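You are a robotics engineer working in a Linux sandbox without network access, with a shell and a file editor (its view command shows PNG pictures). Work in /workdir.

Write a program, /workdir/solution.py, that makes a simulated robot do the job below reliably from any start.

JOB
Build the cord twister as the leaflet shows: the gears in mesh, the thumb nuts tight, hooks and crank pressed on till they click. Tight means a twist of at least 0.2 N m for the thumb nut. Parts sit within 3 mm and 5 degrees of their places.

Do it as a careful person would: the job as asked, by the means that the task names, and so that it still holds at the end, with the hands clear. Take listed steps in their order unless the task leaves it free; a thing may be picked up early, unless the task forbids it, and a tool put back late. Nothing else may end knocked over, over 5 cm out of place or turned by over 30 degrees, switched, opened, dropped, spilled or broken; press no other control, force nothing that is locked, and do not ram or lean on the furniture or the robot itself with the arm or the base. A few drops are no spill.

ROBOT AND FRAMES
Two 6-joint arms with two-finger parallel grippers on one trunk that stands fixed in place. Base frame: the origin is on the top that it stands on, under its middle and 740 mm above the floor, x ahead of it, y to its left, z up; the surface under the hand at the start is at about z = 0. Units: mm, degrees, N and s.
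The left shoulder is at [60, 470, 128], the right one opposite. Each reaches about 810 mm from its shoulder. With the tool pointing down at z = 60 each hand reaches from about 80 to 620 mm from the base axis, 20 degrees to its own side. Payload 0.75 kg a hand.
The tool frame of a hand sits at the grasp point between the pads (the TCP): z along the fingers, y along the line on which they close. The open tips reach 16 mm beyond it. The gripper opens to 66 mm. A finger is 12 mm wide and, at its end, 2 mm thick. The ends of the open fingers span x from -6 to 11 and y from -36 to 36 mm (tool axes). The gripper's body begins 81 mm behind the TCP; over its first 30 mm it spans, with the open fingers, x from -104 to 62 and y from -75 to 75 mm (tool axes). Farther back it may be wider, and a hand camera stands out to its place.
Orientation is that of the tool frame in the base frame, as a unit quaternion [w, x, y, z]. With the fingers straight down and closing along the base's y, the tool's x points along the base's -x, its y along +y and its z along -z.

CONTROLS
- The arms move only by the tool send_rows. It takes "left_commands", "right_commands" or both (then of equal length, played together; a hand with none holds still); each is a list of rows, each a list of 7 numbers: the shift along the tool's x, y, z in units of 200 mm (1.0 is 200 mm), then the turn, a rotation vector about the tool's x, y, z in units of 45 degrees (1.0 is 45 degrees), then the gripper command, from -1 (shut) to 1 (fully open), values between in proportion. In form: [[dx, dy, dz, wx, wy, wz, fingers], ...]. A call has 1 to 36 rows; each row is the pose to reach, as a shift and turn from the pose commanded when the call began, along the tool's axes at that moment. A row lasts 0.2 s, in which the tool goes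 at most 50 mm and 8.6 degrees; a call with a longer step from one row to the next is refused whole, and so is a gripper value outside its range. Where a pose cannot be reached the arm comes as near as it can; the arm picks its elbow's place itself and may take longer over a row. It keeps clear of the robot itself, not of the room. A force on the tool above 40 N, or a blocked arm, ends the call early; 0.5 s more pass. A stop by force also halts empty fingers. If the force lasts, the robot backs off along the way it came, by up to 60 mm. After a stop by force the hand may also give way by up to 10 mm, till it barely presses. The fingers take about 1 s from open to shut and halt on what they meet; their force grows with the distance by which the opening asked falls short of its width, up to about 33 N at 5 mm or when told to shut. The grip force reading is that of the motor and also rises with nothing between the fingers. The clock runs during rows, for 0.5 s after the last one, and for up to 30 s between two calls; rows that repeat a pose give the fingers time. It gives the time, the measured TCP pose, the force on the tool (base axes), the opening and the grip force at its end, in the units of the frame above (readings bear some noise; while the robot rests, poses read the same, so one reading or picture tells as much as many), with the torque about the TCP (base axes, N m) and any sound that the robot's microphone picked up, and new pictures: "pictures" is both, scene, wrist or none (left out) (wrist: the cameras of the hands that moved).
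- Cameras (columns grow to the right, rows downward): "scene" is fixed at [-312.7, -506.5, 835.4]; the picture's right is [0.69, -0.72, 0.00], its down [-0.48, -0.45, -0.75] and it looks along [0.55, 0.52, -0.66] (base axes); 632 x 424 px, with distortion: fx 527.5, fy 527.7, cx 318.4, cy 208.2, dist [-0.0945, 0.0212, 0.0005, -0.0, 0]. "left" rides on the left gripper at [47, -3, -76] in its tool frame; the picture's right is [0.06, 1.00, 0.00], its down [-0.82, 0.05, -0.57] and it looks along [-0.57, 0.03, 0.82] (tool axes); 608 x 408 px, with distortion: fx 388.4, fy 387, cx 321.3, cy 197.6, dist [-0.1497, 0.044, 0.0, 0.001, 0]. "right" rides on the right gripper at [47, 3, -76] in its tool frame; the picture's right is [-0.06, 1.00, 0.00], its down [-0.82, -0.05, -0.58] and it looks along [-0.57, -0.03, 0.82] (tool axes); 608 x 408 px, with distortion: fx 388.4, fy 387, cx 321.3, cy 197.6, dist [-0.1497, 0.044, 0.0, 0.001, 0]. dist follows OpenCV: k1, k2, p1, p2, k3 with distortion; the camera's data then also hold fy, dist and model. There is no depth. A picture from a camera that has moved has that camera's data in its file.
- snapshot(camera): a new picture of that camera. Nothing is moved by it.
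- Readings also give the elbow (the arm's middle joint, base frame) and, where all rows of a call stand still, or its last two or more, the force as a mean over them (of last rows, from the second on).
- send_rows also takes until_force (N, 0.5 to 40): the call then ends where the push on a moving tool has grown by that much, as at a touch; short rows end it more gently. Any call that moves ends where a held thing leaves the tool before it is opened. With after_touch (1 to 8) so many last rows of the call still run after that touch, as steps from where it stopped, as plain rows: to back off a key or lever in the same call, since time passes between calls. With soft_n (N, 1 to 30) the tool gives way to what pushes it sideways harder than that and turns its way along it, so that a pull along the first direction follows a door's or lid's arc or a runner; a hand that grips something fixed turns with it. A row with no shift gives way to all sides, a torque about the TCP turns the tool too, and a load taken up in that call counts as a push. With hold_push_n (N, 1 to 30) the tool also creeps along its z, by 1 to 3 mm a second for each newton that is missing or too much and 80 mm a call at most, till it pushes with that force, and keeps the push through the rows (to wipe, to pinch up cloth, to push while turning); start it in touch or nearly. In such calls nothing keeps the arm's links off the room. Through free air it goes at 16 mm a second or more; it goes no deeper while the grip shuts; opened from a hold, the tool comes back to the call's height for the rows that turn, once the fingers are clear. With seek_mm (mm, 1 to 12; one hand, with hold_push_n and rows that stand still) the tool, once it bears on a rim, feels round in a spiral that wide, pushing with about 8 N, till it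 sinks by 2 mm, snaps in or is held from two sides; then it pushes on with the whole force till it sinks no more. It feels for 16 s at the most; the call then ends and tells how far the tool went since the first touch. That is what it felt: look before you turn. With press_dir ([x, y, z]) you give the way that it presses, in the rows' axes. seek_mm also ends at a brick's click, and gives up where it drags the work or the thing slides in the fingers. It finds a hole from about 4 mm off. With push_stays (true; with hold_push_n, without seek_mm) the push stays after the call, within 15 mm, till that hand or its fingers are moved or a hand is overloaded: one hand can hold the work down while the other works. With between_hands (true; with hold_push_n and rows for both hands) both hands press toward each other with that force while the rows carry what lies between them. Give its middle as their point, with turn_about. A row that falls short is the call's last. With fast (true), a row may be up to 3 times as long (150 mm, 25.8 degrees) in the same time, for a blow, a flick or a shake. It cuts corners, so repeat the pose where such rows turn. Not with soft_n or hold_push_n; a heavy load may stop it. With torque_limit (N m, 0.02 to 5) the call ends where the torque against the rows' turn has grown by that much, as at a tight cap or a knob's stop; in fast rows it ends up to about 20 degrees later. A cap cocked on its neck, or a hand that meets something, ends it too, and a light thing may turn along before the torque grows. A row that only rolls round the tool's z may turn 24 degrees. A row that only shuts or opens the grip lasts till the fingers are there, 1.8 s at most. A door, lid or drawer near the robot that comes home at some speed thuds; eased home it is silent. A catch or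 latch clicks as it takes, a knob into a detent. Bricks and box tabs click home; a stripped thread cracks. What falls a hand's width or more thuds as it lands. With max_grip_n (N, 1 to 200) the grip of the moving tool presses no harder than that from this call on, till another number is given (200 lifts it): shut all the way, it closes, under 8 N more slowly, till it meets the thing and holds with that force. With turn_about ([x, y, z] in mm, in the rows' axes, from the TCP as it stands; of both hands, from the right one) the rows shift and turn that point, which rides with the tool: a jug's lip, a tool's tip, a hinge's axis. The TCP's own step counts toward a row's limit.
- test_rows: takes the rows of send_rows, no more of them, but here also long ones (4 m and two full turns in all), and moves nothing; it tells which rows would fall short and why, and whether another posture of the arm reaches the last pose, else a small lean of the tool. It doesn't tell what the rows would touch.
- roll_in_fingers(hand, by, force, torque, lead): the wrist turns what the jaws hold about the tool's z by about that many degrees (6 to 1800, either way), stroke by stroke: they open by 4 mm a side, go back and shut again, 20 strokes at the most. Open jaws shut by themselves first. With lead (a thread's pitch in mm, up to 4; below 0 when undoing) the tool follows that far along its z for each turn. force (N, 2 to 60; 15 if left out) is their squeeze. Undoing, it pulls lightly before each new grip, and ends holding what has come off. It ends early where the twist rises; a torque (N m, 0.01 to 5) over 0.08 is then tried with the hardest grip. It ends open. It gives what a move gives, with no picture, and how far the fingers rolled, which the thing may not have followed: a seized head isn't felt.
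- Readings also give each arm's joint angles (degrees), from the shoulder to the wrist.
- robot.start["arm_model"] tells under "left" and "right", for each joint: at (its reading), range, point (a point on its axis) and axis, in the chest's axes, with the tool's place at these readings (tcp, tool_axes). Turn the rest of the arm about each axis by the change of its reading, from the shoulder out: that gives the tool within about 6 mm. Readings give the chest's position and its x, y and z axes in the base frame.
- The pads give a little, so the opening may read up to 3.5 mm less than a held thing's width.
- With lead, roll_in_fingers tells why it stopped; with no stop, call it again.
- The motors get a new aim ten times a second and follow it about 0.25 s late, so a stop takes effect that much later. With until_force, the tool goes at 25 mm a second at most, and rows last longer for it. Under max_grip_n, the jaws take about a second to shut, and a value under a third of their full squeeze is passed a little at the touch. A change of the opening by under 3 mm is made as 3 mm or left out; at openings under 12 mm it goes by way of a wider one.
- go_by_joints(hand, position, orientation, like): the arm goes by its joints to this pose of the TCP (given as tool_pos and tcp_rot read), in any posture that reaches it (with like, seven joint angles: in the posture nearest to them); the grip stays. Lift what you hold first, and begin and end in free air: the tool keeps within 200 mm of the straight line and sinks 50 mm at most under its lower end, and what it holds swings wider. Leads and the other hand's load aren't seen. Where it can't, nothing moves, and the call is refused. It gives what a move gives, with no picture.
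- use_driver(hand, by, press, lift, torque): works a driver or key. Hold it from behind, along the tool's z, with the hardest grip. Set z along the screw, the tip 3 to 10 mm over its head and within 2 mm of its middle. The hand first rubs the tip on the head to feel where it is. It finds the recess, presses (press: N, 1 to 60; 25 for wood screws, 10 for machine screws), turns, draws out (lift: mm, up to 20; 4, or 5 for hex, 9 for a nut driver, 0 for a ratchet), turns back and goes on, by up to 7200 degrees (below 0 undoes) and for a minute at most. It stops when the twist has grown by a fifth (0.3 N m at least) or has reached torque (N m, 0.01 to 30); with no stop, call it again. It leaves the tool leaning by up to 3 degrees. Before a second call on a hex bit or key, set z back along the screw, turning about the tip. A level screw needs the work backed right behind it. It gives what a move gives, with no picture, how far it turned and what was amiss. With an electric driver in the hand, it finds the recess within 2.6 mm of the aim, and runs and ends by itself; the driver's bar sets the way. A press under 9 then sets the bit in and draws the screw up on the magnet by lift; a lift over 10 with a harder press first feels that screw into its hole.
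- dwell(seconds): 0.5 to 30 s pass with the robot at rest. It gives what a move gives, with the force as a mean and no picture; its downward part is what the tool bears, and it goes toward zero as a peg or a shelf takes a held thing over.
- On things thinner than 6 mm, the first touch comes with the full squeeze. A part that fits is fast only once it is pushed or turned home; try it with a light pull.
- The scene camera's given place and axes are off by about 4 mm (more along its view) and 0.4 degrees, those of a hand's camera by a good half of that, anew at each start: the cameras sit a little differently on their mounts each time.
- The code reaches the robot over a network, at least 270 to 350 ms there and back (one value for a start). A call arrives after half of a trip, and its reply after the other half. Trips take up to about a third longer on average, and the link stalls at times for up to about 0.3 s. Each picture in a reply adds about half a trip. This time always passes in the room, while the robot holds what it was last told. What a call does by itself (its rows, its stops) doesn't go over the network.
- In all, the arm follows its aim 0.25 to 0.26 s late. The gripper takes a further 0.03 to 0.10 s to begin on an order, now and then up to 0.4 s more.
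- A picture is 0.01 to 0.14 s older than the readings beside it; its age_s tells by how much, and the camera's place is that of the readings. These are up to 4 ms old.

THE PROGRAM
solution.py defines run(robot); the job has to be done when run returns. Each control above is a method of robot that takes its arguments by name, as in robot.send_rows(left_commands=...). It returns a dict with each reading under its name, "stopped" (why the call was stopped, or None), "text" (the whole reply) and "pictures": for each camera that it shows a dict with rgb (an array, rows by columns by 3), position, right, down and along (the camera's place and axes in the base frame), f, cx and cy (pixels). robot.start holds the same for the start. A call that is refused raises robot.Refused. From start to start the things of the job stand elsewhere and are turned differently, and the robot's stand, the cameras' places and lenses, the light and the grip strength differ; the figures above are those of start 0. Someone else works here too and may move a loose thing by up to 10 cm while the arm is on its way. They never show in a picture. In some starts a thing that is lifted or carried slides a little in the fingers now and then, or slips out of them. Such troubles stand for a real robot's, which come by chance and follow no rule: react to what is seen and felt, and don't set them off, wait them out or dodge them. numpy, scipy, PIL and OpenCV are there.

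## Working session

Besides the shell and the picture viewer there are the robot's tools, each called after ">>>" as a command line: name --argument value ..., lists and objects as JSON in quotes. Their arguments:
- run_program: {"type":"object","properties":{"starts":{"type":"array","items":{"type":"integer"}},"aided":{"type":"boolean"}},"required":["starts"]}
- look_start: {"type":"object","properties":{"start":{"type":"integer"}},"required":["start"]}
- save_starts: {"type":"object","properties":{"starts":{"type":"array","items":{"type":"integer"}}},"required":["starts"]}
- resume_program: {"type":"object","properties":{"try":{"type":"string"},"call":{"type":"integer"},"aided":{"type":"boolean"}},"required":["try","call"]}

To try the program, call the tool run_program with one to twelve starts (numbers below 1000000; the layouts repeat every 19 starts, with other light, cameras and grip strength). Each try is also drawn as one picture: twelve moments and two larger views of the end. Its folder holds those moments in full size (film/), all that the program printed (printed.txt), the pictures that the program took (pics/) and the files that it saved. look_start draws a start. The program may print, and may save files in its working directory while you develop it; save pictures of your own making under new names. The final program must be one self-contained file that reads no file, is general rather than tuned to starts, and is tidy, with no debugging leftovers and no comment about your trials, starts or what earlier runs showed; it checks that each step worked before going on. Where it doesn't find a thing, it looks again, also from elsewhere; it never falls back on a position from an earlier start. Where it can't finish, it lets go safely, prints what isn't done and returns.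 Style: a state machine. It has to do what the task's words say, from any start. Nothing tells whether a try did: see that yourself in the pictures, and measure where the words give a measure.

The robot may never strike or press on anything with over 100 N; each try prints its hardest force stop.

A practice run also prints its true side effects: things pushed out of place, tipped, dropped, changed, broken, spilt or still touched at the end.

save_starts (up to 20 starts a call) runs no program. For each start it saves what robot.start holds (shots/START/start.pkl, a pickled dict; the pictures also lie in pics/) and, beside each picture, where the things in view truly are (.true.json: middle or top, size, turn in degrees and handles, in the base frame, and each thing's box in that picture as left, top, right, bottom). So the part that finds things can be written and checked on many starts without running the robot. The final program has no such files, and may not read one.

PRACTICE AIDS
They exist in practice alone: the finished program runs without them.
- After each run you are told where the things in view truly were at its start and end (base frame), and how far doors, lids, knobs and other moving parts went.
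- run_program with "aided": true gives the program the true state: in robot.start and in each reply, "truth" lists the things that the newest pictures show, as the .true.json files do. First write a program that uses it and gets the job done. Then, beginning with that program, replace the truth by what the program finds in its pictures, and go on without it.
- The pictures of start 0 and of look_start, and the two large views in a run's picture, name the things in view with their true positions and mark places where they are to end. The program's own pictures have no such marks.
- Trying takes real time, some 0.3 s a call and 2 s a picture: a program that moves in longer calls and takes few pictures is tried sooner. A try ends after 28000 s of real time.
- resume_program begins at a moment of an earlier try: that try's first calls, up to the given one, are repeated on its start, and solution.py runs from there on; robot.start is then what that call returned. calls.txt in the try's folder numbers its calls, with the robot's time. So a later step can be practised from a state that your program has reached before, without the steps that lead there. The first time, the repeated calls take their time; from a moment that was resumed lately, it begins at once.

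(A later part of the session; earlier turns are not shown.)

```bash
cd /workdir; cat src/e_things.py; cat src/c_shapes.py
```

```text
# ---------------------------------------------------------------------------
# Finding things
# ---------------------------------------------------------------------------


def standing(period=1.0, step=1.0):
    return [flat((0, 0, 0), yaw) for yaw in np.arange(0, period, step)]


def lying(anchor, height, rolls=(0,), step=15, tilt=90):
    """Poses of a part on its side that has its point anchor so high over the origin."""
    return [flat((0, 0, height), yaw) @ frame(rotation=turn(Y * tilt)) @ flat((0, 0, 0), roll) @ frame(-np.array(anchor))
            for yaw in range(0, 360, step) for roll in rolls]


# How a kind of thing is given away by a patch of a tint (its size, height and fill), the poses in which it may
# rest about that patch, and how much of its outline has to be seen.
Look = collections.namedtuple("Look", "tint size height fill poses support")
LOOKS = {
    "peg board": Look("wood", 40, 8, 0.3, standing(360, 4), 0.6),
    "roll": Look("wood", 12, 40, 0.45, standing(), 0.45),
    "cover": Look("dark", 5, 15, 0.35, standing(360, 3), 0.65),
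    "crank gear": Look("red", 14, 9, 0.5, standing(15, 3.75), 0.6),
    "crank": Look("red", 4, 9, 0.3, lying((29.9, 0, 35), 8.5, (90, -90), 10), 0.55),
    "small gear": Look("yellow", 7, 9, 0.35, standing(30, 7.5), 0.6),
    "nut": Look("yellow", 7, 8, 0.35, standing(), 0.6),
    "sleeve": Look("dark", 5, 12, 0.35, standing(), 0.75),
    "middle gear": Look("busy", 20, 8, 0.1, standing(15, 3.75), 0.48),
    "hook": Look("steel", 6, 8, 0.2, lying((0, 0, 12), 8) + lying((0, 0, 12), 8.7, tilt=104), 0.42),
}
TABLE = np.stack(np.meshgrid(np.arange(-40, 680, 2.0), np.arange(-440, 700, 2.0), [0.0], indexing="ij"), -1)[:, :, 0]


class Thing:
    def __init__(self, kind, pose, score=0.0):
        self.kind, self.pose, self.score = kind, pose, score

    @property
    def solids(self):
        return [solid.moved(self.pose) for solid in SHAPES[self.kind]]

    @property
    def middle(self):
        return apply(self.pose, middle_of(self.kind))

    @property
    def upright(self):
        return tilt_of(self.pose) < 20


def corners_of(solids):
    return np.vstack([solid.corners for solid in solids])


def middle_of(kind):
    corners = corners_of(SHAPES[kind])
    return (corners.min(0) + corners.max(0)) / 2


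def spread_of(pose, doubts, about=(0, 0, 0)):
    """Doubts along and about outer axes through a point of a thing, as a covariance in the thing's own axes."""
    axes = np.kron(np.eye(2), pose[:3, :3].T)
    axes[:3, 3:] = np.radians(np.cross(about, pose[:3, :3]).T)
    return axes @ np.diag(np.array(doubts, float) ** 2) @ axes.T


def patches(views, look, aside=None):
    """The places at which the views agree on a patch of the tint, the strongest first."""
    places, amount, seen = TABLE + Z * look.height, np.zeros(TABLE.shape[:2], np.float32), 0.0
    for index, view in enumerate(views):
        pixels = view.pixels(places)
        weight = view.clear(pixels) * np.float32(np.clip((520 - norm(places - view.eye)) / 200, 0, 1))
        if aside:
            weight *= ~view.lookup(aside[index], pixels)
        amount, seen = amount + weight * view.lookup(tint(view, look.tint), pixels), seen + weight
    share = amount / np.maximum(seen, 0.1)
    amount = cv2.GaussianBlur(share, (0, 0), look.size / 2)
    if look.tint == "steel":
        amount -= 1.5 * cv2.GaussianBlur(share, (0, 0), 2 * look.size)
    peaks = (amount == cv2.dilate(amount, np.ones((9, 9)))) & (amount > look.fill)
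    found = []
    for place in TABLE[peaks][np.argsort(-amount[peaks])]:
        if all(norm(place - other) > max(10, look.size) for other in found):
            found.append(place)
    return found


def best_views(views, points, count, aside=None):
    """The views that show some points best."""
    ranked = []
    for index, view in enumerate(views):
        pixels = view.pixels(points)
        shown = (view.clear(pixels) & ~view.lookup(aside[index], pixels) if aside else view.clear(pixels)).mean()
        distance = norm(points.mean(0) - view.eye)
        if shown > 0.45 and distance < 500:
            ranked.append((shown ** 3 / (distance + 100), view))
    return [view for _, view in sorted(ranked, key=lambda entry: -entry[0])[:count]]


def search(kind, views, poses, reach, spread, tries, others=(), axes=(X, Y)):
    """The best fit of a thing from some poses, each slid by up to reach mm. A hook's body is found before its loop."""

    def fits(solids, starts):
        return [Fit(views, solids, start, spread(start), (5, 3, 2), others) for start in starts]

    if kind == "hook":
        bodies = scan(views, HOOK_BODY, poses, reach, others, axes)
        bodies = bodies[:tries] + [body for body in bodies if body[:3, 2] @ bodies[0][:3, 2] < 0][:1]
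        bodies = sorted(fits(HOOK_BODY, bodies), key=lambda fit: -fit.merit)[:tries // 2 + 1]
        rolls = [fit.pose @ flat((0, 0, 0), roll) for fit in bodies for roll in range(0, 360, 15)]
        pose = best_of(fits(SHAPES[kind], scan(views, SHAPES[kind], rolls, 0.8, others, axes)[:tries])).pose
        across = unit(np.cross(pose[:3, 2], Z) if axes[1] is Y else axes[1])
        poses, reach = [nudged(pose, np.r_[0, 0, 0, across * angle]) for angle in range(-9, 10, 3)], 2.5
    return best_of(fits(SHAPES[kind], scan(views, SHAPES[kind], poses, reach, others, axes)[:tries]))


def identify(kind, views, poses, reach, others=()):
    """The thing of this kind that best explains the views, from some poses slid by up to reach mm."""

    def spread(pose):
        lean = 0.5 if tilt_of(pose) < 20 else 6
        return spread_of(pose, (3, 3, 1.5, lean, lean, 5), HOLDS[kind].point if kind in HOLDS else (0, 0, 0))

    pose = search(kind, views, poses, reach, spread, 3 if kind == "hook" else 1, others).pose
    fits = [Fit([view], SHAPES[kind], pose, (1, 1, 1, 0.5, 0.5, 0.5), (3, 2), others) for view in views]
    return Thing(kind, pose, sum(fit.support * fit.count for fit in fits) / (sum(fit.count for fit in fits) + 1))


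def fit_held(shot, kind, in_hand):
    """The fit of a part between the fingers, which may have slid or turned there."""
    pad, expected = pad_of(kind), shot.tool @ in_hand

    def spread(pose, slide=2.0):
        doubts = spread_of(inv(shot.tool) @ pose, (slide, 0.4, slide, 1, 2 + slide, 1), apply(inv(pose) @ shot.tool, pad))
        return doubts + np.diag([0, 0, 0, 0, 0, 6 if kind == "hook" else 2]) ** 2

    fit = Fit([shot], SHAPES[kind], expected, spread(expected, 1.0), (8, 5, 3, 2))
    settled = fit.support > 0.72 and norm(fit.step[:3]) < 1.5 and norm(fit.step[3:5]) < 3
    for outs, angles in (((-3, 0, 3, 6), range(-20, 21, 4)), (range(-8, 13, 4), range(-44, 45, 4))):
        if not settled:
            slides = [shot.tool @ frame(pad + Z * out, turn(Y * angle)) @ frame(-pad) @ in_hand for out in outs for angle in angles]
            other = search(kind, [shot], slides, 6, spread, 6, axes=(shot.tool[:3, 0], 0.1 * shot.tool[:3, 1]))
            fit = other if other.merit > 1.1 * fit.merit + 2 else fit
            settled = fit.support > 0.55
    return fit


def clutter(place, views, explained):
    """The share of unexplained detail round a place."""
    around, rough = np.vstack([place + ring(radius, 0, 64) for radius in (28, 32, 36, 40)]), []
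    for view in views:
        pixels = view.pixels(around)
        free = view.clear(pixels) & (view.lookup(cv2.dilate(np.uint8(view.covered(explained)), np.ones((9, 9))), pixels) == 0)
        rough += list(view.lookup(tint(view, "rough"), pixels)[free])
    return sum(rough) / (len(rough) + 1)


def find_things(views, wanted, fixed, known=(), doubt=lambda thing: 0, where=lambda place: True):
    """Find so many things of each kind, the doubted ones last. The fixed solids and the known things are left aside."""
    found, aside = [], [view.covered(fixed) for view in views]

    def set_aside(thing):
        solids = {"peg board": [], "cover": thing.solids[1:]}.get(thing.kind, thing.solids)
        for view, mask in zip(views, aside):
            mask |= cv2.dilate(np.uint8(view.covered(solids)), np.ones((5, 5))) > 0

    for thing in known:
        set_aside(thing)
    for kind, look in LOOKS.items():
        if not wanted.get(kind):
            continue
        boards = [thing for thing in (*known, *found) if thing.kind == "peg board"]
        candidates = []
        for place in [place for place in patches(views, look, aside) if where(place)][:8 + 2 * wanted[kind]]:
            poses = [shifted(pose, place) for pose in look.poses]
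            near = [board for board in boards if np.all(abs(apply(inv(board.pose), place)[:2]) < (125, 55))]
            if any(np.all(abs(apply(inv(board.pose), place)[:2]) < (104, 34)) for board in near) and kind != "roll":
                poses += [shifted(pose, Z * 8) for pose in poses]
            chosen = best_views(views, place + ring(2 * look.size, look.height), 3, aside)
            if chosen:
                others = [solid for board in near for solid in board.solids]
                thing = identify(kind, chosen, poses, 6 + 0.6 * look.size, others)
                if kind == "hook":
                    thing.score *= 1 - 2 * clutter(thing.middle, chosen, [*fixed, *others, *(
                        solid for other in (*known, *found) for solid in other.solids)])
                candidates.append(thing)
        count = 0
        for thing in sorted(candidates, key=lambda thing: 0.15 * doubt(thing) - thing.score):
            rivals = [other for other in (*known, *found) if other.kind == kind or other.kind not in ("peg board", "cover")]
            if count < wanted[kind] and thing.score > look.support and all(
                    norm(thing.middle - other.middle) > 18 for other in rivals):
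                found.append(thing)
                set_aside(thing)
                count += 1
    return found


def find_base(view):
    """The fit of the bare base, from the pattern of its brass washers, or None."""
    green, pins = tint(view, "green"), np.array([(*pin, 0) for pin in (MIDDLE_PIN, CRANK_PIN, *SMALL_PINS)])
    washers = np.array([place for place in patches([view], Look("yellow", 6, WASHER_TOP, 0.2, None, None))
                        if view.lookup(green, view.pixels(place + ring(15, PLATE_TOP))).mean() > 0.5])
    plate = np.array([(x, y, PLATE_TOP) for x in np.linspace(-95, 95, 9) for y in np.linspace(-60, 60, 7)])
    guesses = []
    for one, other in itertools.combinations(washers, 2):
        for first, second in itertools.permutations(pins, 2):
            if abs(norm(other - one) / norm(second - first) - 1) < 0.2:
                pose = flat((one + other) / 2, heading(other - one) - heading(second - first)) @ frame(-(first + second) / 2)
                misses = norm(apply(pose, pins)[:, None] - washers).min(0)
                pixels = view.pixels(apply(pose, plate))
                greens = view.lookup(green, pixels)[view.clear(pixels)]
                guesses.append((np.maximum(0, 1 - misses / 12).sum() + 4 * greens.sum() / (len(greens) + 1), pose))
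    guesses.sort(key=lambda guess: -guess[0])
    fits = [Fit([view], BASE, pose, (15, 15, 20, 5, 5, 5), (24, 16, 10, 6, 3, 2)) for _, pose in guesses[:3]]
    fits = [fit for fit in fits if fit.support > 0.7 and fit.count > 80]
    return max(fits, key=lambda fit: fit.support) if fits else None


def find_leaflet(views, fixed):
    """The leaflet's pose: where the rims of its prints are green inside and not outside. None if it is not seen."""
    marks, signs = [], []
    for corners in LEAFLET_PRINTS:
        for start, end in zip(corners, np.roll(corners, -1, 0)):
            outwards = unit(end - start)[::-1] * (-1, 1)
            for share, sign in itertools.product((0.25, 0.75), (1, -1)):
                marks.append((0, *(start + (end - start) * share - 6 * sign * outwards)))
                signs.append(sign)
    marks = apply(LEAFLET_FACE, marks)
    places = np.stack(np.meshgrid(np.arange(420, 680, 6.0), np.arange(-200, 500, 6.0), [0.0]), -1).reshape(-1, 1, 3)
    greens = [(view, tint(view, "green") & ~view.covered(fixed)) for view in views if view.camera[0, 2] > 0.35][:6]
    best, best_score = None, 0.3
    for yaw in range(-18, 19, 3):
        points, amount, seen = places + apply(flat((0, 0, 0), yaw), marks), 0.0, 0.3
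        for view, green in greens:
            pixels = view.pixels(points)
            amount, seen = amount + view.lookup(green, pixels) * view.clear(pixels), seen + view.clear(pixels)
        score = np.broadcast_to(amount / seen, points.shape[:2]) @ signs / (len(signs) / 2)
        if score.max() > best_score:
            best, best_score = flat(places[score.argmax(), 0], yaw), score.max()
    return best

# ---------------------------------------------------------------------------
# Shapes of the kit and of the hand. A part's origin is the middle of its bore's mouth, z runs up the bore.
# ---------------------------------------------------------------------------

PLATE_TOP, WASHER_TOP, PIN_TOP, POST_TOP = 11.0, 13.0, 23.0, 57.3
COVER_FOOT, COVER_TOP, THREAD_TOP, SHAFT_TOP = 36.0, 41.0, 47.0, 55.0
CATCH_TOP, CATCH_FOOT = 47.0, 46.0
MIDDLE_PIN, CRANK_PIN = (25.0, 0.0), (-35.3, 0.0)
SMALL_PINS = [tuple(MIDDLE_PIN + 45.3 * towards(angle)[:2]) for angle in (0, 120, -120)]
POSTS = [(-87.7, 0.0), (57.7, 51.9), (57.7, -51.9)]
PAD_X, TIP_Z = 2.8, 16.2


def gear(paint, teeth, root, tip, hub, shaft):
    middle = (root + tip) / 2
    tooth = [(radius, side * width, z) for radius, width in ((root - 0.5, 1.8), (middle, 1.6), (tip, 0.7))
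             for side in (-1, 1) for z in (0.2, 6.4)] + [(root - 0.5, 0, 7.8), (tip - 0.6, 0, 7.6)]
    solids = [Solid(apply(flat((0, 0, 0), k * 360 / teeth), tooth), paint) for k in range(teeth)]
    solids.append(drum(paint, (root, 0.2), (root, 7.6)))
    solids.append(drum("steel" if paint == "white" else paint, (hub, 8), (hub, 21), (hub - 0.8, 21.8)))
    if shaft:
        solids.append(drum("steel", (4.7, 22), (4.7, 31.5), weight=0.4))
        solids.append(drum("steel", (3.5, 32), (3.5, 40.3), (2.2, 42)))
    return solids


def wire(path):
    """A bent steel wire in the plane y = 0, through points (x, z)."""
    bead = 1.2 * unit(np.array([(x, y, z) for x in (-1, 0, 1) for y in (-1, 0, 1) for z in (-1, 0, 1) if x or y or z]))
    return [Solid(np.vstack([bead + (x, 0, z) for x, z in ends]), "wire", weight=0.5) for ends in zip(path, path[1:])]


HOOK_CREASES = [(3.75, 0, -90, -90), (8, 0, -90, 0), (8, 15.3, 0, 45), (5, 18.4, 45, 90)]
HOOK_BODY = [drum("steel", (8, 0), (8, 15.3), (5, 18.4), creases=HOOK_CREASES)] + wire([(0, 18.4), (0, 23.6)])
HOOK_LOOP = wire([(0, 23.6)] + [(0, 32.8) + 7.75 * towards(angle)[:2] for angle in np.linspace(-48, 183, 9)])
SHAPES = {
    "middle gear": gear("white", 24, 27.1, 32.0, 11.9, False),
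    "crank gear": gear("red", 24, 27.1, 32.0, 11.9, True),
    "small gear": gear("yellow", 12, 12.0, 17.0, 9.9, True),
    "sleeve": [drum("black", (8, 0.2), (8, 24.8), creases=[(3.5, 24.8, 90, 90), (8, 24.8, 0, 90)])],
    "cover": [block("glass", (-127, 63), (-66, 66), (0, 5), hides=False), drum("black", (9.9, 5), (9.9, 24), (9, 25))],
    "nut": [drum("yellow", (12.8, 2.2), (12.8, 13), creases=[(3.3, 13, 90, 90), (12.8, 13, 0, 90)])],
    "hook": HOOK_BODY + HOOK_LOOP,
    "crank": [drum("black", (9, 0), (9, 17.2)), block("black", (-8.6, 37.3), (-6.5, 6.5), (17.2, 22.2)),
              drum("red", (5.7, 22.2), (7.8, 24.3), (7.8, 44), (5.7, 46.1), at=(29.9, 0))],
    "peg board": [block("wood", (-100, 100), (-30, 30), (0, 8)), drum("wood", (4, 8), (4, 25), at=(79, 20.5))]
    + [drum("wood", (3.2, 8), (3.2, 20), at=(x, -7.5)) for x in (-77.5, -26, 25.5, 77.5)],
    "roll": [drum("wood", (18, 0), (18, 76), (6, 85)), drum("wood", (5, 85), (5, 97))],
}
PLATE = Solid([(x * (104.7 - inset), y * (69.7 - inset), z) for x in (-1, 1) for y in (-1, 1)
               for inset, z in ((0, PLATE_TOP - 1.4), (1.4, PLATE_TOP))], "green")
BASE = [PLATE, block("green", (-104.7, 104.7), (-69.7, 69.7), (0, PLATE_TOP - 1.4), weight=0)]
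for pin in [MIDDLE_PIN, CRANK_PIN, *SMALL_PINS]:
    BASE.append(drum("yellow", (8, PLATE_TOP), (8, WASHER_TOP), at=pin))
    BASE.append(drum("steel", (2.8, WASHER_TOP), (2.8, PIN_TOP - 1), (1.8, PIN_TOP), at=pin, weight=0.3))
for post in POSTS:
    BASE.append(drum(None, (3, PLATE_TOP), (3, 43), at=post))
    BASE.append(drum("steel", (3, 43), (3, POST_TOP - 1.2), (2, POST_TOP - 0.2), at=post, weight=0.5))

# The leaflet's origin is the middle of its foot; it leans back along x, and two green prints give it away.
LEAFLET_FACE = frame(rotation=turn(Y * 30))
LEAFLET = [block(None, (x - 12, x + 10), (y - 8, y + 113), (0, min(265, 15 + 1.73 * (x + 12))))
           for x in range(0, 170, 12) for y in range(-210, 210, 105)]
LEAFLET_PRINTS = [np.array([(-73, 16), (-176, 16), (-176, 85), (-73, 85)]), np.array([(83, 40), (-9, 18), (-32, 60), (60, 82)])]
ROBOT = [drum(None, (52, 0), (52, 50)), drum(None, (36, 0), (36, 400))]
for shoulder in SHOULDER.values():
    ROBOT += [Solid([(shoulder[0] + x, shoulder[1] + side * y, z) for side in (-1, 1) for z in (0, 8)
                     for x, y in ((115, 43), (54, 102), (-39, 102), (-210, 50))]), drum(None, (70, 0), (70, 170), at=shoulder)]
# Round its feet the robot keeps its hands out of these discs: middle, radius, lower and upper face.
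KEEP_OUT = [(SHOULDER["left"][:2], 117, 36, 86), (SHOULDER["right"][:2], 117, 36, 86), (np.zeros(2), 58, 36, 62)]

FINGER = np.array([(-1.9, 0, TIP_Z), (8.1, 0, TIP_Z), (8.1, 1.75, TIP_Z), (-16, 2.35, -41.3), (20.1, 25, -41.3),
                   (-16, 25, -41.3)])
FINGER_SHADOW = np.array([(-2.6, -0.6, TIP_Z + 0.5), (8.8, -0.6, TIP_Z + 0.5), (8.8, 2.6, TIP_Z + 0.5),
                          (-24, 2.6, -70), (21.5, 26, -41.3), (24, 34, -55), (-24, 70, -70), (4, 70, -25)])


def pair(points, gap):
    """The same points on both fingers, in the tool frame."""
    one = points + (0, gap / 2, 0)
    return [one, one * (1, -1, 1)]



# Where a part is held: its width there, the height in it that the fingertips stay above when it stands, and the
# point of it that is taken when it lies.
Hold = collections.namedtuple("Hold", "width floor point")
HOLDS = {
    "middle gear": Hold(24, 10.0, (0, 0, 16)), "crank gear": Hold(24, 10.0, (0, 0, 16)),
    "small gear": Hold(20, 10.0, (0, 0, 16)), "sleeve": Hold(16, 12.0, (0, 0, 16)), "cover": Hold(20, 7.0, (0, 0, 12)),
    "nut": Hold(26, 4.0, (0, 0, 8)), "hook": Hold(16, 3.0, (0, 0, 8.5)), "crank": Hold(16, 25.0, (29.9, 0, 35)),
}
TIPS = np.array([(-1.9, 0, TIP_Z), (8.1, 0, TIP_Z)])


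def pad_of(kind):
    return np.array([0.0 if kind == "nut" else PAD_X, 0, 12.5])
```

```bash
cd /workdir; sed -n 310,430p src/g_job.py; cat src/f_plan.py
```

```text
    # States: finding things

    def survey(self):
        """Look over the whole table, from other places each time. The bare base also serves to calibrate the arms."""
        shift, swing = (35 * towards(140 * self.surveys), 20 * (-1) ** self.surveys) if self.surveys else (0, 0)
        self.surveys += 1
        self.part, shots = None, []
        for arm in (self.left, self.right):
            self.use(arm)
            shots += self.view_from(frame(np.add((x, y, 190), shift), hand_turn(yaw + swing)) for x, y, yaw in LOOKOUTS[arm.side])
            if self.base is None:
                fits = [fit for fit in map(find_base, shots) if fit]
                if not fits:
                    raise Trouble("the base is not to be seen")
                self.base = levelled(max(fits, key=lambda fit: fit.count).pose)
            shots += self.view_from(viewpoint(self.base[:3, 3] + Z * 10, distance, yaw + swing, slant)
                                    for distance, yaw, slant in BASE_VIEWS[arm.side])
        if not self.built:
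            sightings = [(shot, inv(shot.tool) @ fit.pose, fit.evidence) for shot, fit in zip(shots, map(find_base, shots))
                         if fit and norm((fit.pose - self.base)[:3, 3]) < 60]
            self.base = calibrate([self.left, self.right], sightings, self.base)
            for shot in shots:
                shot.refresh()
        if self.leaflet is None:
            self.leaflet = find_leaflet(shots, [solid.moved(self.base) for solid in BASE])
        wanted = collections.Counter([step.kind for step in set(STEPS) - set(self.built)] + ["peg board", "roll"])
        self.things = find_things(shots, wanted, self.fixed(), doubt=self.doubt)
        return self.choose

    def seek(self):
        """Look for a part round the place where it was last."""
        lost, place = self.part, self.part.middle * (1, 1, 0)
        self.things = [thing for thing in self.things if thing is not lost]
        self.ghosts.append(lost)
        self.use(self.left if norm(place - SHOULDER["left"]) < norm(place - SHOULDER["right"]) + 120 else self.right)
        found = find_things(list(self.view_round(place, 300, 3)), {lost.kind: 1}, self.fixed(), self.things, self.doubt,
                            lambda other: norm(other - place) < 170)
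        self.note("found", [(thing.middle, thing.score) for thing in found])
        if not found or self.doubt(found[0]) > 2:
            return self.survey
        self.part = found[0]
        self.things.append(self.part)
        return self.plan

    def seek_base(self):
        self.use(self.left)
        shots, (marks, others) = list(self.view_round(self.base[:3, 3], 330, 3)), self.base_marks()
        places = [self.base[:3, 3], *patches(shots, Look("green", 40, PLATE_TOP, 0.3, None, None), [
            np.zeros_like(shot.hidden, bool) for shot in shots])[:2]]
        poses = [flat(place, heading(self.base[:, 0]) + angle) for place in places for angle in range(-42, 43, 3)]
        fit = Fit(shots, marks, scan(shots[:2], marks, poses, 20)[0], (5, 5, 1, 0.2, 0.2, 3))
        self.note("base found", fit.support, step_between(self.base, fit.pose))
        if fit.support > 0.35:
            self.base = levelled(fit.pose)
        self.base_lost = False
        return self.recover

    # States: fetching a part

    def choose(self):
        if self.done == len(STEPS):
            return self.finish
        self.part = None
        if self.step in self.built:
            return self.reach_nut
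        parts = [thing for thing in self.things if thing.kind == self.step.kind]
        if not parts:
            raise Trouble(f"no {self.step.kind} is to be seen")
        self.part = min(parts, key=lambda thing: norm(thing.middle - HOME["left"]) + 500 * self.doubt(thing))
        return self.plan

    def plan(self):
        """Choose a grip: one to build the part in with, or else one to move it to where there is such a grip."""
        room = self.room()
        grip = self.final_grip(self.part, room)
        ways = [(*grip, self.left, True)] if grip else []
        for arm in (self.left, self.right) if not grip or grip[0] > 8 else ():
            for cost, choice, opening in self.grips(arm, self.part, room)[:3]:
                way = self.staging(arm, inv(grip_on(self.part, *choice)) @ self.part.pose, room)
                if way:
                    ways.append((cost + way[0] + 2, choice, opening, arm, False))
                    break
        if not ways:
            raise Trouble(f"the {self.part.kind} cannot be taken")
        _, self.choice, self.opening, arm, self.direct = min(ways, key=lambda way: way[0])
        self.use(arm)
        return self.locate

    def locate(self):
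        """Look at the part from close by."""
        tool, pitch = grip_on(self.part, *self.choice), self.choice[1]
        yaw = heading(np.cross(tool[:3, 1], Z))
        poses = [backed(tool, 55)] if -40 < pitch <= 0 and self.part.upright else []
        poses += [viewpoint(apply(tool, pad_of(self.part.kind)), distance, yaw + aside, 35 + share * pitch)
                  for aside in (0, 45, -45, 90, -90, 180) for share in (0.4, 0) for distance in (165, 210)]
        self.sighting = next(self.view_from(poses, 5), None)
        if self.sighting is None:
            self.arm.failures.append(tool)
            raise Trouble(f"the {self.part.kind} cannot be looked at")
        if self.relook([self.sighting], 10):
            return self.grasp
        self.troubles += 0.5
        return self.plan if self.troubles < PATIENCE else self.finish

    def grasp(self):
        arm, part = self.arm, self.part
        arm.opening = self.opening
        self.travel(backed(grip_on(part, *self.choice), 36))
        arm.go(backed(grip_on(part, *self.choice), 12), picture=True)
        if not self.relook([self.sighting, arm.look()], 3):
            raise Trouble(f"the {part.kind} has moved")
        self.descend(grip_on(part, *self.choice), (5, 0))
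        tool = arm.pose
        arm.grip(SHUT)
        self.note("gripped", arm.gap, step_between(grip_on(part, *self.choice), tool))
        if not -4.5 < arm.gap - HOLDS[part.kind].width < 2:
            arm.failures.append(tool)
            raise Trouble(f"the {part.kind} is not in the fingers")
        self.in_hand = inv(tool) @ part.pose
        self.in_hand[1, 3] -= apply(self.in_hand, HOLDS[part.kind].point)[1]
        arm.go(backed(tool, 40), pace=12, picture=True)

# ---------------------------------------------------------------------------
# Room for the hand: grips and ways that keep clear of everything known
# ---------------------------------------------------------------------------

HOME = {"left": np.array([270.0, 330.0, 0.0]), "right": np.array([270.0, -300.0, 0.0])}
PARKED = {"left": frame((260, 450, 200), DOWN), "right": frame((270, -420, 220), DOWN)}
FINGER_POINTS = np.array([(x, y, TIP_Z - up) for up in (0, 3, 6, 10, 15, 21, 28, 37, 47, 58)
                          for x in np.linspace(-1.9 - 0.245 * up, 8.1 + 0.21 * up, 4) for y in (0, 1.8 + 0.4 * up)])
BODY_POINTS = np.array([(x, y, -81) for x in np.linspace(-104, 62, 11) for y in np.linspace(-75, 75, 9)]
                       + [(x, y, z) for x in (-104, -20, 62) for y in (-75, 0, 75) for z in (-111,)]
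                       + [(x, y, -60) for x in (-26, 26) for y in (-62, -30, 30, 62)]
                       + [point for z in (-160, -230) for point in ring(58, z, 8)])


class Room:
    """A map of heights over the table, widened by a little and by more."""

    CORNER, SIZE = np.array([-250, -800]), (1100, 1700)

    def __init__(self, solids):
        heights = np.zeros(self.SIZE, np.float32)
        for solid in sorted(solids, key=lambda solid: solid.corners[:, 2].max()):
            polygon = cv2.convexHull(np.int32(np.round((solid.corners[:, :2] - self.CORNER)[:, ::-1])))
            cv2.fillConvexPoly(heights, polygon, float(solid.corners[:, 2].max()))
        self.tight = cv2.dilate(heights, np.ones((3, 3)))
        self.loose = cv2.dilate(heights, np.ones((13, 13)))

    def above(self, points, heights):
        cells = np.clip(np.round(points[:, :2] - self.CORNER).astype(int), 0, np.array(self.SIZE) - 1)
        return (points[:, 2] - heights[cells[:, 0], cells[:, 1]]).min()

    def free(self, thing, margin=14):
        """Whether there is bare table under and round a thing."""
        corners = corners_of(thing.solids)[:, :2] - self.CORNER
        low, high = np.int32(corners.min(0) - margin), np.int32(corners.max(0) + margin)
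        mask = np.zeros(high - low, np.uint8)
        polygon = cv2.convexHull(np.int32(corners - low)[:, ::-1].copy())
        cv2.fillConvexPoly(mask, polygon, 1)
        cv2.polylines(mask, [polygon], True, 1, 2 * margin)
        return not self.tight[low[0]:high[0], low[1]:high[1]][mask > 0].any()

    def clearance(self, pose, opening, loosely=False, load=()):
        """How far the hand, and the points of a load, are above what stands under them."""
        fingers = apply(pose, np.vstack([*pair(FINGER_POINTS, opening), *load]))
        return min(self.above(fingers, self.loose if loosely else self.tight),
                   self.above(apply(pose, BODY_POINTS), self.loose) - 4)


def leeway(side, joints, opening):
    """How far the hand is from where the robot will not let it go."""
    tool, gaps = forward(side, joints), [50.0]
    for middle, radius, low, high in KEEP_OUT:
        if norm(tool[:2, 3] - middle) < radius + 150:
            points = apply(tool, np.vstack([*pair(FINGER_POINTS, opening), BODY_POINTS]))
            gaps.append(np.max([norm(points[:, :2] - middle) - radius, low - points[:, 2], points[:, 2] - high], 0).min())
    return min(gaps)


def backed(pose, height):
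    """The pose lifted by a height; near the robot's feet it is drawn away from them as well."""
    for middle, radius, _, _ in KEEP_OUT:
        if norm(pose[:2, 3] - middle) < radius + 45:
            return shifted(pose, height * np.r_[0.7 * unit(pose[:2, 3] - middle), 1])
    return shifted(pose, Z * height)


def strain(arm, pose, opening):
    """How awkward a pose is for an arm: 0 well inside its ranges, more where it has failed, None outside."""
    joints = arm.solve(pose)
    gap = leeway(arm.side, joints, opening) if within_limits(joints) else -np.inf
    if gap < -5:
        return None
    spare = np.minimum(joints - JOINT_LOW, JOINT_HIGH - joints)
    misses = [step_between(pose, failure) for failure in arm.failures]
    failures = sum(norm(miss[:3]) < 48 and norm(miss[3:]) < 20 for miss in misses)
    return np.maximum(0, 1 - spare / (20, 10, 25, 40, 20, 25)).sum() + max(0, 8 - gap) / 3 + 5 * failures


def raised(arm, pose, height):
    """The pose lifted to a height, drawn towards the arm's home as far as it takes to be reached."""
    lifted = shifted(pose, Z * max(0, height - pose[2, 3]))
    inwards = unit((HOME[arm.side] - pose[:3, 3]) * (1, 1, 0))
    return next((shifted(lifted, inwards * way) for way in range(0, 160, 10)
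                 if arm.reaches(shifted(lifted, inwards * way))), lifted)


def route(arm, goal, room, load=(), pace=30.0):
    """Joint readings of a way up, across and down to a goal."""
    start, best, best_gap = arm.pose, None, -np.inf
    if norm((goal - start)[:2, 3]) < 25 and norm(step_between(start, goal)[3:]) < 8:
        return arm.line(goal, pace=pace)
    for height, detour in itertools.product((125, 175, 230), ((0, 0), (0.6, 0), (0, 0.6), (0.6, 0.6), (1, 1))):
        ends = [raised(arm, start, height), raised(arm, goal, height)]
        vias = [shifted(end, (HOME[arm.side] - end[:3, 3]) * (share, share, 0)) for end, share in zip(ends, detour) if share]
        stops = [arm.solve(pose) for pose in (ends[0], *vias, ends[1])]
        if any(joints is None for joints in stops):
            continue
        across = [joints for legs in zip(stops, stops[1:]) for joints in arm.swing(*legs, pace)]
        poses = [true_pose(arm.side, joints, arm.errors) for joints in across]
        gaps = [min(room.clearance(pose, arm.opening, True, load), leeway(arm.side, joints, WIDE), pose[2, 3] - 70)
                for joints, pose in zip(across, poses)]
        gap = min(gaps) - min(12, gaps[0], gaps[-1])
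        if gap > best_gap:
            best, best_gap = arm.line(ends[0], start, pace) + across + arm.line(goal, ends[1], pace), gap
        if gap > -1:
            break
    if best is None or best_gap < -12:
        raise OutOfReach(f"there is no clear way for the {arm.side} arm")
    return best


def grip_on(thing, yaw, pitch, rise=0.0, lean=0.0):
    """The tool pose that holds a thing. For a lying one, yaw counts from its bore, and the hand may lean round that."""
    hold, pad, bore = HOLDS[thing.kind], pad_of(thing.kind), heading(thing.pose[:, 2])
    rotation = hand_turn(yaw if thing.upright else bore + yaw, pitch)
    dip = -((TIPS - pad) @ rotation.T)[:, 2].min()
    if thing.upright:
        return frame(apply(thing.pose, (*hold.point[:2], hold.floor + dip)) - rotation @ pad, rotation)
    about = frame(apply(thing.pose, hold.point), turn(towards(bore) * lean))
    return about @ frame(Z * (rise + min(0, dip + 2 - hold.width / 2)) - rotation @ pad, rotation)


def resting(thing):
    """The pose in which a thing would rest on the table, with its middle over the origin."""
    bore = Z if thing.upright else unit(thing.pose[:3, 2] * (1, 1, 0))
    side = unit(np.cross(bore, thing.pose[:3, 0] * (1, 1, thing.kind != "crank")))
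    pose = frame(rotation=np.c_[np.cross(side, bore), side, bore])
    lowest = apply(pose, corners_of(SHAPES[thing.kind]))[:, 2].min()
    return shifted(pose, -apply(pose, middle_of(thing.kind)) * (1, 1, 0) - Z * lowest)


def grip_choices(thing):
    """Ways to take a thing: a cost, and the arguments of grip_on."""
    if thing.upright:
        return [(abs(pitch) / 12, yaw, pitch) for pitch in (0, 15, -15, 30, -30, -44) for yaw in range(0, 360, 15)]
    depths = ((0, 0, 0), (1.2, 2.5, 0), (2.5, 3.5, 20), (2.5, 3.5, -20), (3.5, 4, 28), (3.5, 4, -28), (4, 5, 0))
    steep = [(3 + abs(pitch - 50) / 10, 180, pitch + tilt_of(thing.pose) - 90) for pitch in (50, 46, 54)]
    return steep + [(cost + abs(pitch) / 25, yaw, pitch, rise, lean) for yaw in (0, 180)
                    for pitch in (0, 20, -20, 35, -35) for cost, rise, lean in depths]


def fitness(arm, pose, room, width, lift=45):
    """The cost of having the open hand at a pose and the opening to use there, or None if it cannot be there."""
    cost = strain(arm, pose, width + 14)
    if cost is None or not arm.reaches(backed(pose, lift)):
        return None
    for penalty, spare, loosely, least in ((0, 14, True, 0.4), (1, 14, False, 0.4), (2, 7, False, 0.4), (12, 5, False, -3)):
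        if room.clearance(pose, width + spare, loosely) > least:
            return cost + penalty, width + spare
    return None
```

```bash
cd /workdir; cat src/d_arm.py; cat dev/devhead.py; cat dev/full.py; cat build.py
```

```text
# ---------------------------------------------------------------------------
# An arm. Its poses are true poses: readings corrected by a model of its errors that is learnt from the base.
# ---------------------------------------------------------------------------

WIDE, SHUT = 66.0, 0.0
# Six joint offsets, the give of five joints under load (degrees per N m), and the seat of the fingers.
ERRORS_EXPECTED = np.r_[np.zeros(6), 0.05, 0.05, 0.3, 0.1, 0.0, np.zeros(6)]
ERRORS_SPREAD = np.array([1.5, 1, 1, 2, 2, 2.5, 0.06, 0.12, 0.4, 0.3, 0.1, 0.4, 0.3, 0.6, 0.15, 0.15, 0.1])
SIGHTING_NOISE = np.diag([0.2, 0.2, 0.2, 0.06, 0.06, 0.06]) ** 2


class Trouble(Exception):
    """A step did not go as planned."""


class OutOfReach(Trouble):
    """The arm has no way to a pose."""


def weight_torques(side, joints):
    tool, points, axes = chain(side, joints)
    masses = [((points[1] + points[2]) / 2, 0.8), ((points[2] + points[3]) / 2, 0.7), (apply(tool, (-15, 0, -120)), 0.7)]
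    torques = np.zeros(6)
    for joint in range(1, 6):
        for place, mass in masses[min(joint - 1, 2):]:
            lever = place - points[joint]
            torques[joint] += (axes[joint, 1] * lever[0] - axes[joint, 0] * lever[1]) * mass * 9.81e-3
    return torques


def joint_errors(side, joints, errors):
    return errors[:6] + np.r_[0, errors[6:11]] * weight_torques(side, joints)


def true_pose(side, joints, errors):
    return forward(side, joints + joint_errors(side, joints, errors)) @ frame(errors[11:14], turn(errors[14:]))


def camera_of(picture):
    left, _, right = np.linalg.svd(np.array([picture["right"], picture["down"], picture["along"]]).T)
    return frame(picture["position"], left @ right)


def eased(count):
    share = np.arange(1, count + 1) / count
    return share - 0.6 * np.sin(2 * np.pi * share) / (2 * np.pi)


class Arm:
    def __init__(self, robot, side):
        self.robot, self.side = robot, side
        self.errors, self.slack, self.opening = ERRORS_EXPECTED.copy(), np.zeros(6), WIDE
        self.failures, self.clicked = [], False
        self.read(robot.start)
        picture = robot.start["pictures"][side]
        self.mount = inv(forward(side, self.joints)) @ camera_of(picture)
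        fingers = [Solid(corners, "finger") for corners in pair(FINGER, self.gap)]
        fit = Fit([View(picture, self.mount)], fingers, np.eye(4), (3, 3, 3, 0.25, 0.25, 0.25), (16, 10, 6, 3, 2))
        if fit.support > 0.4:
            self.mount = inv(fit.pose) @ self.mount

    def read(self, reply):
        w, x, y, z = reply[self.side + "_tcp_rot"]
        self.reply, self.gap = reply, reply[self.side + "_finger_gap"]
        self.joints = inverse(self.side, frame(reply[self.side + "_tool_pos"], Rotation.from_quat([x, y, z, w]).as_matrix()))
        self.push, self.twist = reply[self.side + "_ft_force"][2], reply[self.side + "_torque"][2]
        self.clicked |= any(sound in str(reply.get("heard")) for sound in ("snap", "click"))

    @property
    def pose(self):
        return true_pose(self.side, self.joints, self.errors)

    def solve(self, pose):
        """The joint readings at which the tool truly has this pose, or None."""
        joints = inverse(self.side, pose @ inv(frame(self.errors[11:14], turn(self.errors[14:]))))
        return joints - joint_errors(self.side, joints, self.errors) if 16 < joints[2] < 184 else None

    def reaches(self, pose):
        return within_limits(self.solve(pose))

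    def look(self):
        if self.side not in (self.reply.get("pictures") or {}):
            self.reply = dict(self.reply, pictures=self.robot.snapshot(camera=self.side)["pictures"])
        return Shot(self, self.reply["pictures"][self.side])

    def line(self, goal, start=None, pace=25.0):
        """Joint readings along a straight line, about pace mm a row."""
        start = self.pose if start is None else start
        step = step_between(start, goal)
        count = int(np.ceil(max(norm(step[:3]) / pace, norm(step[3:]) / 4.0, 0.5)))
        return [self.solve(nudged(start, step * share)) for share in eased(count)]

    def swing(self, start, goal, pace=25.0):
        """Joint readings along an even turn of all joints."""
        poses = [forward(self.side, start + (goal - start) * share) for share in np.linspace(0, 1, 9)]
        steps = np.array([step_between(*ends) for ends in zip(poses, poses[1:])])
        count = int(np.ceil(8 * max(norm(steps[:, :3]).max() / pace, norm(steps[:, 3:]).max() / (0.17 * pace), 0.1)))
        return [start + (goal - start) * share for share in eased(count)]

    def friction(self, joints):
        """How far each joint rests off its command: by the arm's weight, and to either side of that by friction."""
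        load = weight_torques(self.side, joints)[1]
        return np.array([0, -0.19 * load, -0.3, 0, 0, 0]), np.array([0.33, 0.1 + 0.085 * abs(load), 0.4, 0.07, 0.07, 0.24])

    def follow(self, path, picture=False, pressing=False, **options):
        """Move through joint readings, leading each joint by the slack that its friction takes up.

        With pressing, the way by which the arm stays short of its goal is kept in mind for the next move.
        """
        if any(joints is None for joints in path):
            raise OutOfReach(f"the {self.side} arm is too short")
        sag, band = self.friction(self.joints)
        last, aims = self.joints, [self.joints + sag + self.slack]
        for joints in (*path, path[-1]):
            sag, band = self.friction(joints)
            moves = abs(joints - last) > 0.03
            self.slack = np.where(moves, np.sign(joints - last) * band, np.clip(self.slack, -band, band))
            last = np.where(moves, joints, last)
            aim = last + sag + self.slack
            step = step_between(forward(self.side, aims[-1]), forward(self.side, aim))
            aims += list(np.linspace(aims[-1], aim, 2 + int(max(norm(step[:3]) / 46, norm(step[3:]) / 7.8)))[1:])
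        poses = [forward(self.side, aim) for aim in aims]
        while len(poses) > 1:
            origin, rows = inv(poses[0]), []
            while len(poses) > 1 and len(rows) < 36 and not (rows and norm(np.array(rows[-1][3:6])) > 3.5):
                poses.pop(0)
                rows.append(self.row(origin @ poses[0]))
            self.send(rows, picture and len(poses) == 1, **options)
            if self.reply["stopped"]:
                self.slack = np.zeros(6)
                raise Trouble(self.reply["stopped"])
            if any("out of reach" in name for name in self.reply):
                self.failures.append(true_pose(self.side, path[-1], self.errors))
                raise OutOfReach(f"the {self.side} arm fell short")
        if pressing:
            self.slack = self.slack + last - self.joints

    def row(self, change):
        return [float(value) for value in (*change[:3, 3] / 200, *turn_of(change) / 45, self.opening / 33 - 1)]

    def send(self, rows, picture=False, **options):
        if picture:
            options["pictures"] = "wrist"
        self.read(self.robot.send_rows(**{self.side + "_commands": rows}, **options))

    def go(self, goal, pace=25.0, **options):
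        self.follow(self.line(goal, pace=pace), **options)

    def relax(self):
        """Stop pressing."""
        self.follow([self.joints])

    def settle(self, goal, within=0.7, tries=4):
        """Correct the tool's place sideways with the wrist alone, whose joints have next to no friction."""
        for _ in range(tries):
            tool, points, axes = chain(self.side, self.joints)
            miss = step_between(self.pose, goal)[[0, 1, 5]]
            if norm(miss[:2]) < within and abs(miss[2]) < within / 2:
                break
            slopes = np.c_[np.radians(np.cross(axes[3:], tool[:3, 3] - points[3:]))[:, :2], axes[3:, 2]].T
            self.follow([self.joints + np.r_[0, 0, 0, np.clip(np.linalg.lstsq(slopes, miss, rcond=0.02)[0], -2, 2)]])

    def roll(self, angle, step=23.0, picture=False, **options):
        """Turn the last joint alone."""
        turns = np.linspace(0, angle, 2 + int(abs(angle) / step))[1:]
        rest = self.row(np.eye(4))
        self.send([[*rest[:5], float(part) / 45, rest[6]] for part in (*turns, turns[-1])], picture, **options)
        self.slack[5] = np.sign(angle) * self.friction(self.joints)[1][5]
        if self.reply["stopped"]:
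            self.slack = np.zeros(6)

    def grip(self, opening, picture=False, **options):
        self.opening = opening
        self.send([self.row(np.eye(4))] * 2, picture, **options)


class Shot(View):
    """A hand camera's picture, with the arm's state at that moment."""

    def __init__(self, arm, picture):
        self.arm, self.joints, self.tool = arm, arm.joints, arm.pose
        super().__init__(picture, self.tool @ arm.mount, [apply(self.tool, side) for side in pair(FINGER_SHADOW, arm.gap)])

    def refresh(self):
        self.tool = true_pose(self.arm.side, self.joints, self.arm.errors)
        self.camera = self.tool @ self.arm.mount


def calibrate(arms, sightings, base):
    """Fit the arms' errors and the base's place to sightings (shot, fit) of the base; returns the base's pose."""
    size = len(ERRORS_SPREAD)
    expected = np.r_[np.tile(ERRORS_EXPECTED, len(arms)), base[:2, 3], heading(base[:, 0])]
    spread = np.r_[np.tile(ERRORS_SPREAD, len(arms)), 50, 50, 10]
    seen = []
    for shot, base_in_tool, evidence in sightings:
        noise = np.linalg.inv(evidence + 1e-3 * np.eye(6)) + SIGHTING_NOISE
        seen.append((arms.index(shot.arm), shot.joints, base_in_tool, np.linalg.cholesky(np.linalg.inv(noise)).T))

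    def misses(values):
        back, found = inv(flat((*values[-3:-1], 0), values[-1])), []
        for index, joints, base_in_tool, scale in seen:
            miss = back @ true_pose(arms[index].side, joints, values[index * size:][:size]) @ base_in_tool
            found.append(scale @ np.r_[miss[:3, 3], turn_of(miss)])
        return np.array(found)

    values = expected.copy()
    for attempt in range(6):
        now = misses(values)
        trust = 1 / np.sqrt(1 + (norm(now)[:, None] / (3 + 300 / 5 ** attempt)) ** 2)
        slopes = np.array([((misses(values + 0.01 * step) - now) * trust).ravel() for step in np.diag(spread)]).T / 0.01
        pull = slopes.T @ (now * trust).ravel() + (values - expected) / spread
        values = values - spread * np.linalg.solve(slopes.T @ slopes + np.eye(len(values)), pull)
    for index, arm in enumerate(arms):
        arm.errors = values[index * size:][:size]
    return flat((*values[-3:-1], 0), values[-1])
import pickle as _pickle, time as _time, traceback as _tb, copy as _copy
np.set_printoptions(suppress=True, linewidth=200, precision=2)


class Rec:
    def __init__(s, r):
        s.r = r; s.start = r.start; s.log = []; s.Refused = r.Refused; s.add('start', {}, r.start)

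    def add(s, n, k, o):
        o = dict(o)
        if o.get('pictures'): o['pictures'] = {c: dict(p, rgb=cv2.imencode('.png', p['rgb'])[1]) for c, p in o['pictures'].items()}
        s.log.append(dict(name=n, args=k, o=o))

    def __getattr__(s, n):
        def f(**k):
            o = getattr(s.r, n)(**k); s.add(n, k, o); return o
        return f

    def save(s):
        _pickle.dump(s.log, open('log.pkl', 'wb'))


def _overlay(v, solids, pose, others=(), crop=None, scale=1, text=''):
    im = np.clip(v.image, 0, 255).astype(np.uint8)
    if scale != 1: im = cv2.resize(im, None, fx=scale, fy=scale, interpolation=cv2.INTER_CUBIC)
    P = outline(v, solids, pose, others)[0]
    for u in v.pixels(apply(pose, P)): cv2.circle(im, tuple(int(x) for x in ((u + 0.5) * scale - 0.5) * 16), 8, (0, 255, 255), -1, cv2.LINE_AA, 4)
    im = im[::-1, ::-1].copy(); cv2.putText(im, str(text), (3, 14), 0, 0.45, (255, 0, 255), 1)
    return im


class Halt(Exception): pass


class Dev(Job):
    out = None; count = 0; offset = 0; stop = staticmethod(lambda job, name: False); errors = []
    def n(s): return len(s.robot.log) - 1 + Dev.offset
    def say(s, *w):
        Dev.out.write('%d %s\n' % (s.n(), ' '.join(str(x) for x in w))); Dev.out.flush()

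    def pic(s, im):
        Dev.count += 1
        cv2.imwrite('n%03d.jpg' % Dev.count, im[..., ::-1], [1, 88]); return 'n%03d' % Dev.count

    def note(s, what, *w):
        if what == 'relook':
            shots, t = w
            s.say(' relook', t.kind, '%.2f' % t.score, t.middle, 'moved', t.middle - s.part.middle, 'tilt %.1f' % tilt_of(t.pose), s.pic(_overlay(shots[-1], SHAPES[t.kind], t.pose, text='relook %.2f' % t.score)))
        elif what == 'hold':
            shot, f, old = w; new = inv(shot.tool) @ f.pose; c = frame(apply(inv(old), pad_of(s.part.kind)))
            s.say(' hold %.2f n%d' % (f.support, f.count), step_between(old @ c, new @ c), 'gap', s.arm.gap, s.pic(_overlay(shot, SHAPES[s.part.kind], f.pose, text='hold %.2f' % f.support)))
        elif what == 'base':
            shot, f, others, marks = w
            s.say(' base %.2f n%d' % (f.support, f.count), step_between(s.base, f.pose), s.pic(_overlay(shot, marks, f.pose, others, text='base %.2f' % f.support)))
        elif what == 'nut':
            shot, f = w
            s.say(' nut %.2f' % f.support, f.pose[:3, 3], 'in tool', (inv(shot.tool) @ f.pose)[:3, 3], s.pic(_overlay(shot, SHAPES['nut'], f.pose)) if f.support < 0.6 else '')
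        elif what == 'built':
            shot, f, t, base = w
            s.say(' built', t.kind, '%.2f n%d' % (f.support, f.count), step_between(t.pose, inv(base) @ f.pose), s.pic(_overlay(shot, SHAPES[t.kind], f.pose, text='built %.2f' % f.support)) if f.support < 0.6 else '')
        else:
            s.say(' ' + what, *w)

    def dump(s, name):
        d = dict(s.__dict__); d.pop('robot'); d['sighting'] = None
        arms = {}
        for k in ('left', 'right'):
            a = dict(d.pop(k).__dict__); a.pop('robot'); a.pop('reply'); arms[k] = a
        d['arm'] = s.arm.side
        enc = lambda t: None if t is None else dict(t.__dict__)
        d['part'] = s.things.index(s.part) if s.part in s.things else enc(s.part)
        d['things'] = [enc(t) for t in s.things]; d['ghosts'] = [enc(t) for t in s.ghosts]
        d['built'] = {STEPS.index(k): enc(t) for k, t in s.built.items()}
        _pickle.dump((d, arms, name), open('state_%d.pkl' % s.n(), 'wb'))
        o = next(e['o'] for e in s.robot.log[::-1] if 'left_tool_pos' in e['o'])
        print(s.n(), o['time'], *o['left_tool_pos'], *o['right_tool_pos'], file=open('sigs.txt', 'a'))

    @classmethod
    def load_state(cls, robot, path):
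        d, arms, name = _pickle.load(open(path, 'rb')); s = cls.__new__(cls)
        s.__dict__.update(ghosts=[], surveys=1, troubles=0, base_lost=False, fast=False, direct=True, sighting=None); s.__dict__.update(d); s.robot = robot
        for k in arms:
            a = Arm.__new__(Arm); a.failures, a.clicked = [], False; a.__dict__.update(arms[k]); a.robot = robot; a.read(dict(robot.start, pictures={})); setattr(s, k, a)
        def dec(x):
            t = Thing.__new__(Thing); t.__dict__.update(x); return t
        s.arm = getattr(s, d['arm']); s.things = [dec(x) for x in d['things']]; s.ghosts = [dec(x) for x in s.ghosts]
        if isinstance(d['built'], list): s.done = len(d['built']); d['built'] = dict(enumerate(d['built']))
        s.built = {STEPS[k]: dec(x) for k, x in d['built'].items()}
        s.part = None if d['part'] is None else s.things[d['part']] if isinstance(d['part'], int) else dec(d['part'])
        Dev.offset = int(path.split('_')[-1].split('.')[0])
        return s, getattr(s, {'grasp': 'locate'}.get(name, name))

    def attempt(s, state):
        name = state.__name__
        s.dump(name)
        if Dev.stop(s, name): raise Halt
        t0 = _time.process_time()
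        s.say(name.upper(), s.done, s.arm.side, s.part.kind if s.part else '', 't=%.0f' % s.robot.log[-1]['o'].get('time', 0))
        def inner():
            try: return state()
            except Exception as e:
                s.say(' TROUBLE', type(e).__name__, e, _tb.format_exc()[-900:] if not isinstance(e, Trouble) else ''); raise
        inner.__name__ = name
        new = Job.attempt(s, inner)
        if name == 'survey': s.say(' things', [(t.kind, t.middle.round().tolist(), round(float(t.score), 2)) for t in s.things], s.left.errors, s.right.errors, 'leaflet', None if s.leaflet is None else s.leaflet[:2, 3])
        if name == 'plan': s.say(' choice', s.arm.side, s.choice, s.opening, s.direct)
        if _time.process_time() - t0 > 2: s.say(' cpu %.1f' % (_time.process_time() - t0))
        return new


def _find_state(o):
    import glob
    sig = np.r_[o['time'], o['left_tool_pos'], o['right_tool_pos']]; best = []
    for f in sorted(glob.glob('/workdir/runs/*/sigs.txt')):
        for l in open(f):
            v = np.array(l.split(), float); best.append((norm((v[1:] - sig) * np.r_[0.02, np.ones(6)]), f.replace('sigs.txt', 'state_%d.pkl' % v[0])))
    d, f = min(best); print('resume', f[14:], round(d, 2)); return f


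def drive(robot, resume=None, stop=lambda job, state: False, then=None, first=None):
    robot = Rec(robot); Dev.out = open('notes.txt', 'w'); Dev.stop = staticmethod(stop); job = None
    try:
        if robot.start['time'] > 0: job, state = Dev.load_state(robot, _find_state(robot.start)); state = getattr(job, resume) if resume else state
        else:
            job = Dev(robot); state = job.survey
        if first: state = first(job) or state
        try:
            while state: state = job.attempt(state)
        except Halt: pass
        if then: then(job)
    except Exception:
        print(_tb.format_exc()[-500:]); Dev.out.write(_tb.format_exc())
    finally:
        print('done', job and job.done, 'of', len(STEPS), 'calls', len(robot.log), 'cpu %.0f' % _time.process_time())
        robot.save(); Dev.out.close()
def run(robot):
    drive(robot)
import sys,glob,re
parts=sorted(glob.glob('/workdir/src/[a-z]_*.py'))
txt='\n'.join(open(p).read().rstrip('\n')+'\n' for p in parts)
txt=re.sub(r'\n{4,}','\n\n\n',txt)
open('/workdir/core.py','w').write(txt)
if len(sys.argv)>1:
    if sys.argv[1]=='final':
        txt=re.sub(r'\n    def note\(self, \*words\):\n        pass\n','',txt)
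        txt=re.sub(r'^ *self\.note\(.*\)\n','',txt,flags=re.M)
        assert 'note' not in txt
    else: txt+='\n\n'+open('/workdir/dev/devhead.py').read()+'\n'+open(sys.argv[1]).read()
    compile(txt,'solution.py','exec')
    open('/workdir/solution.py','w').write(txt)
```

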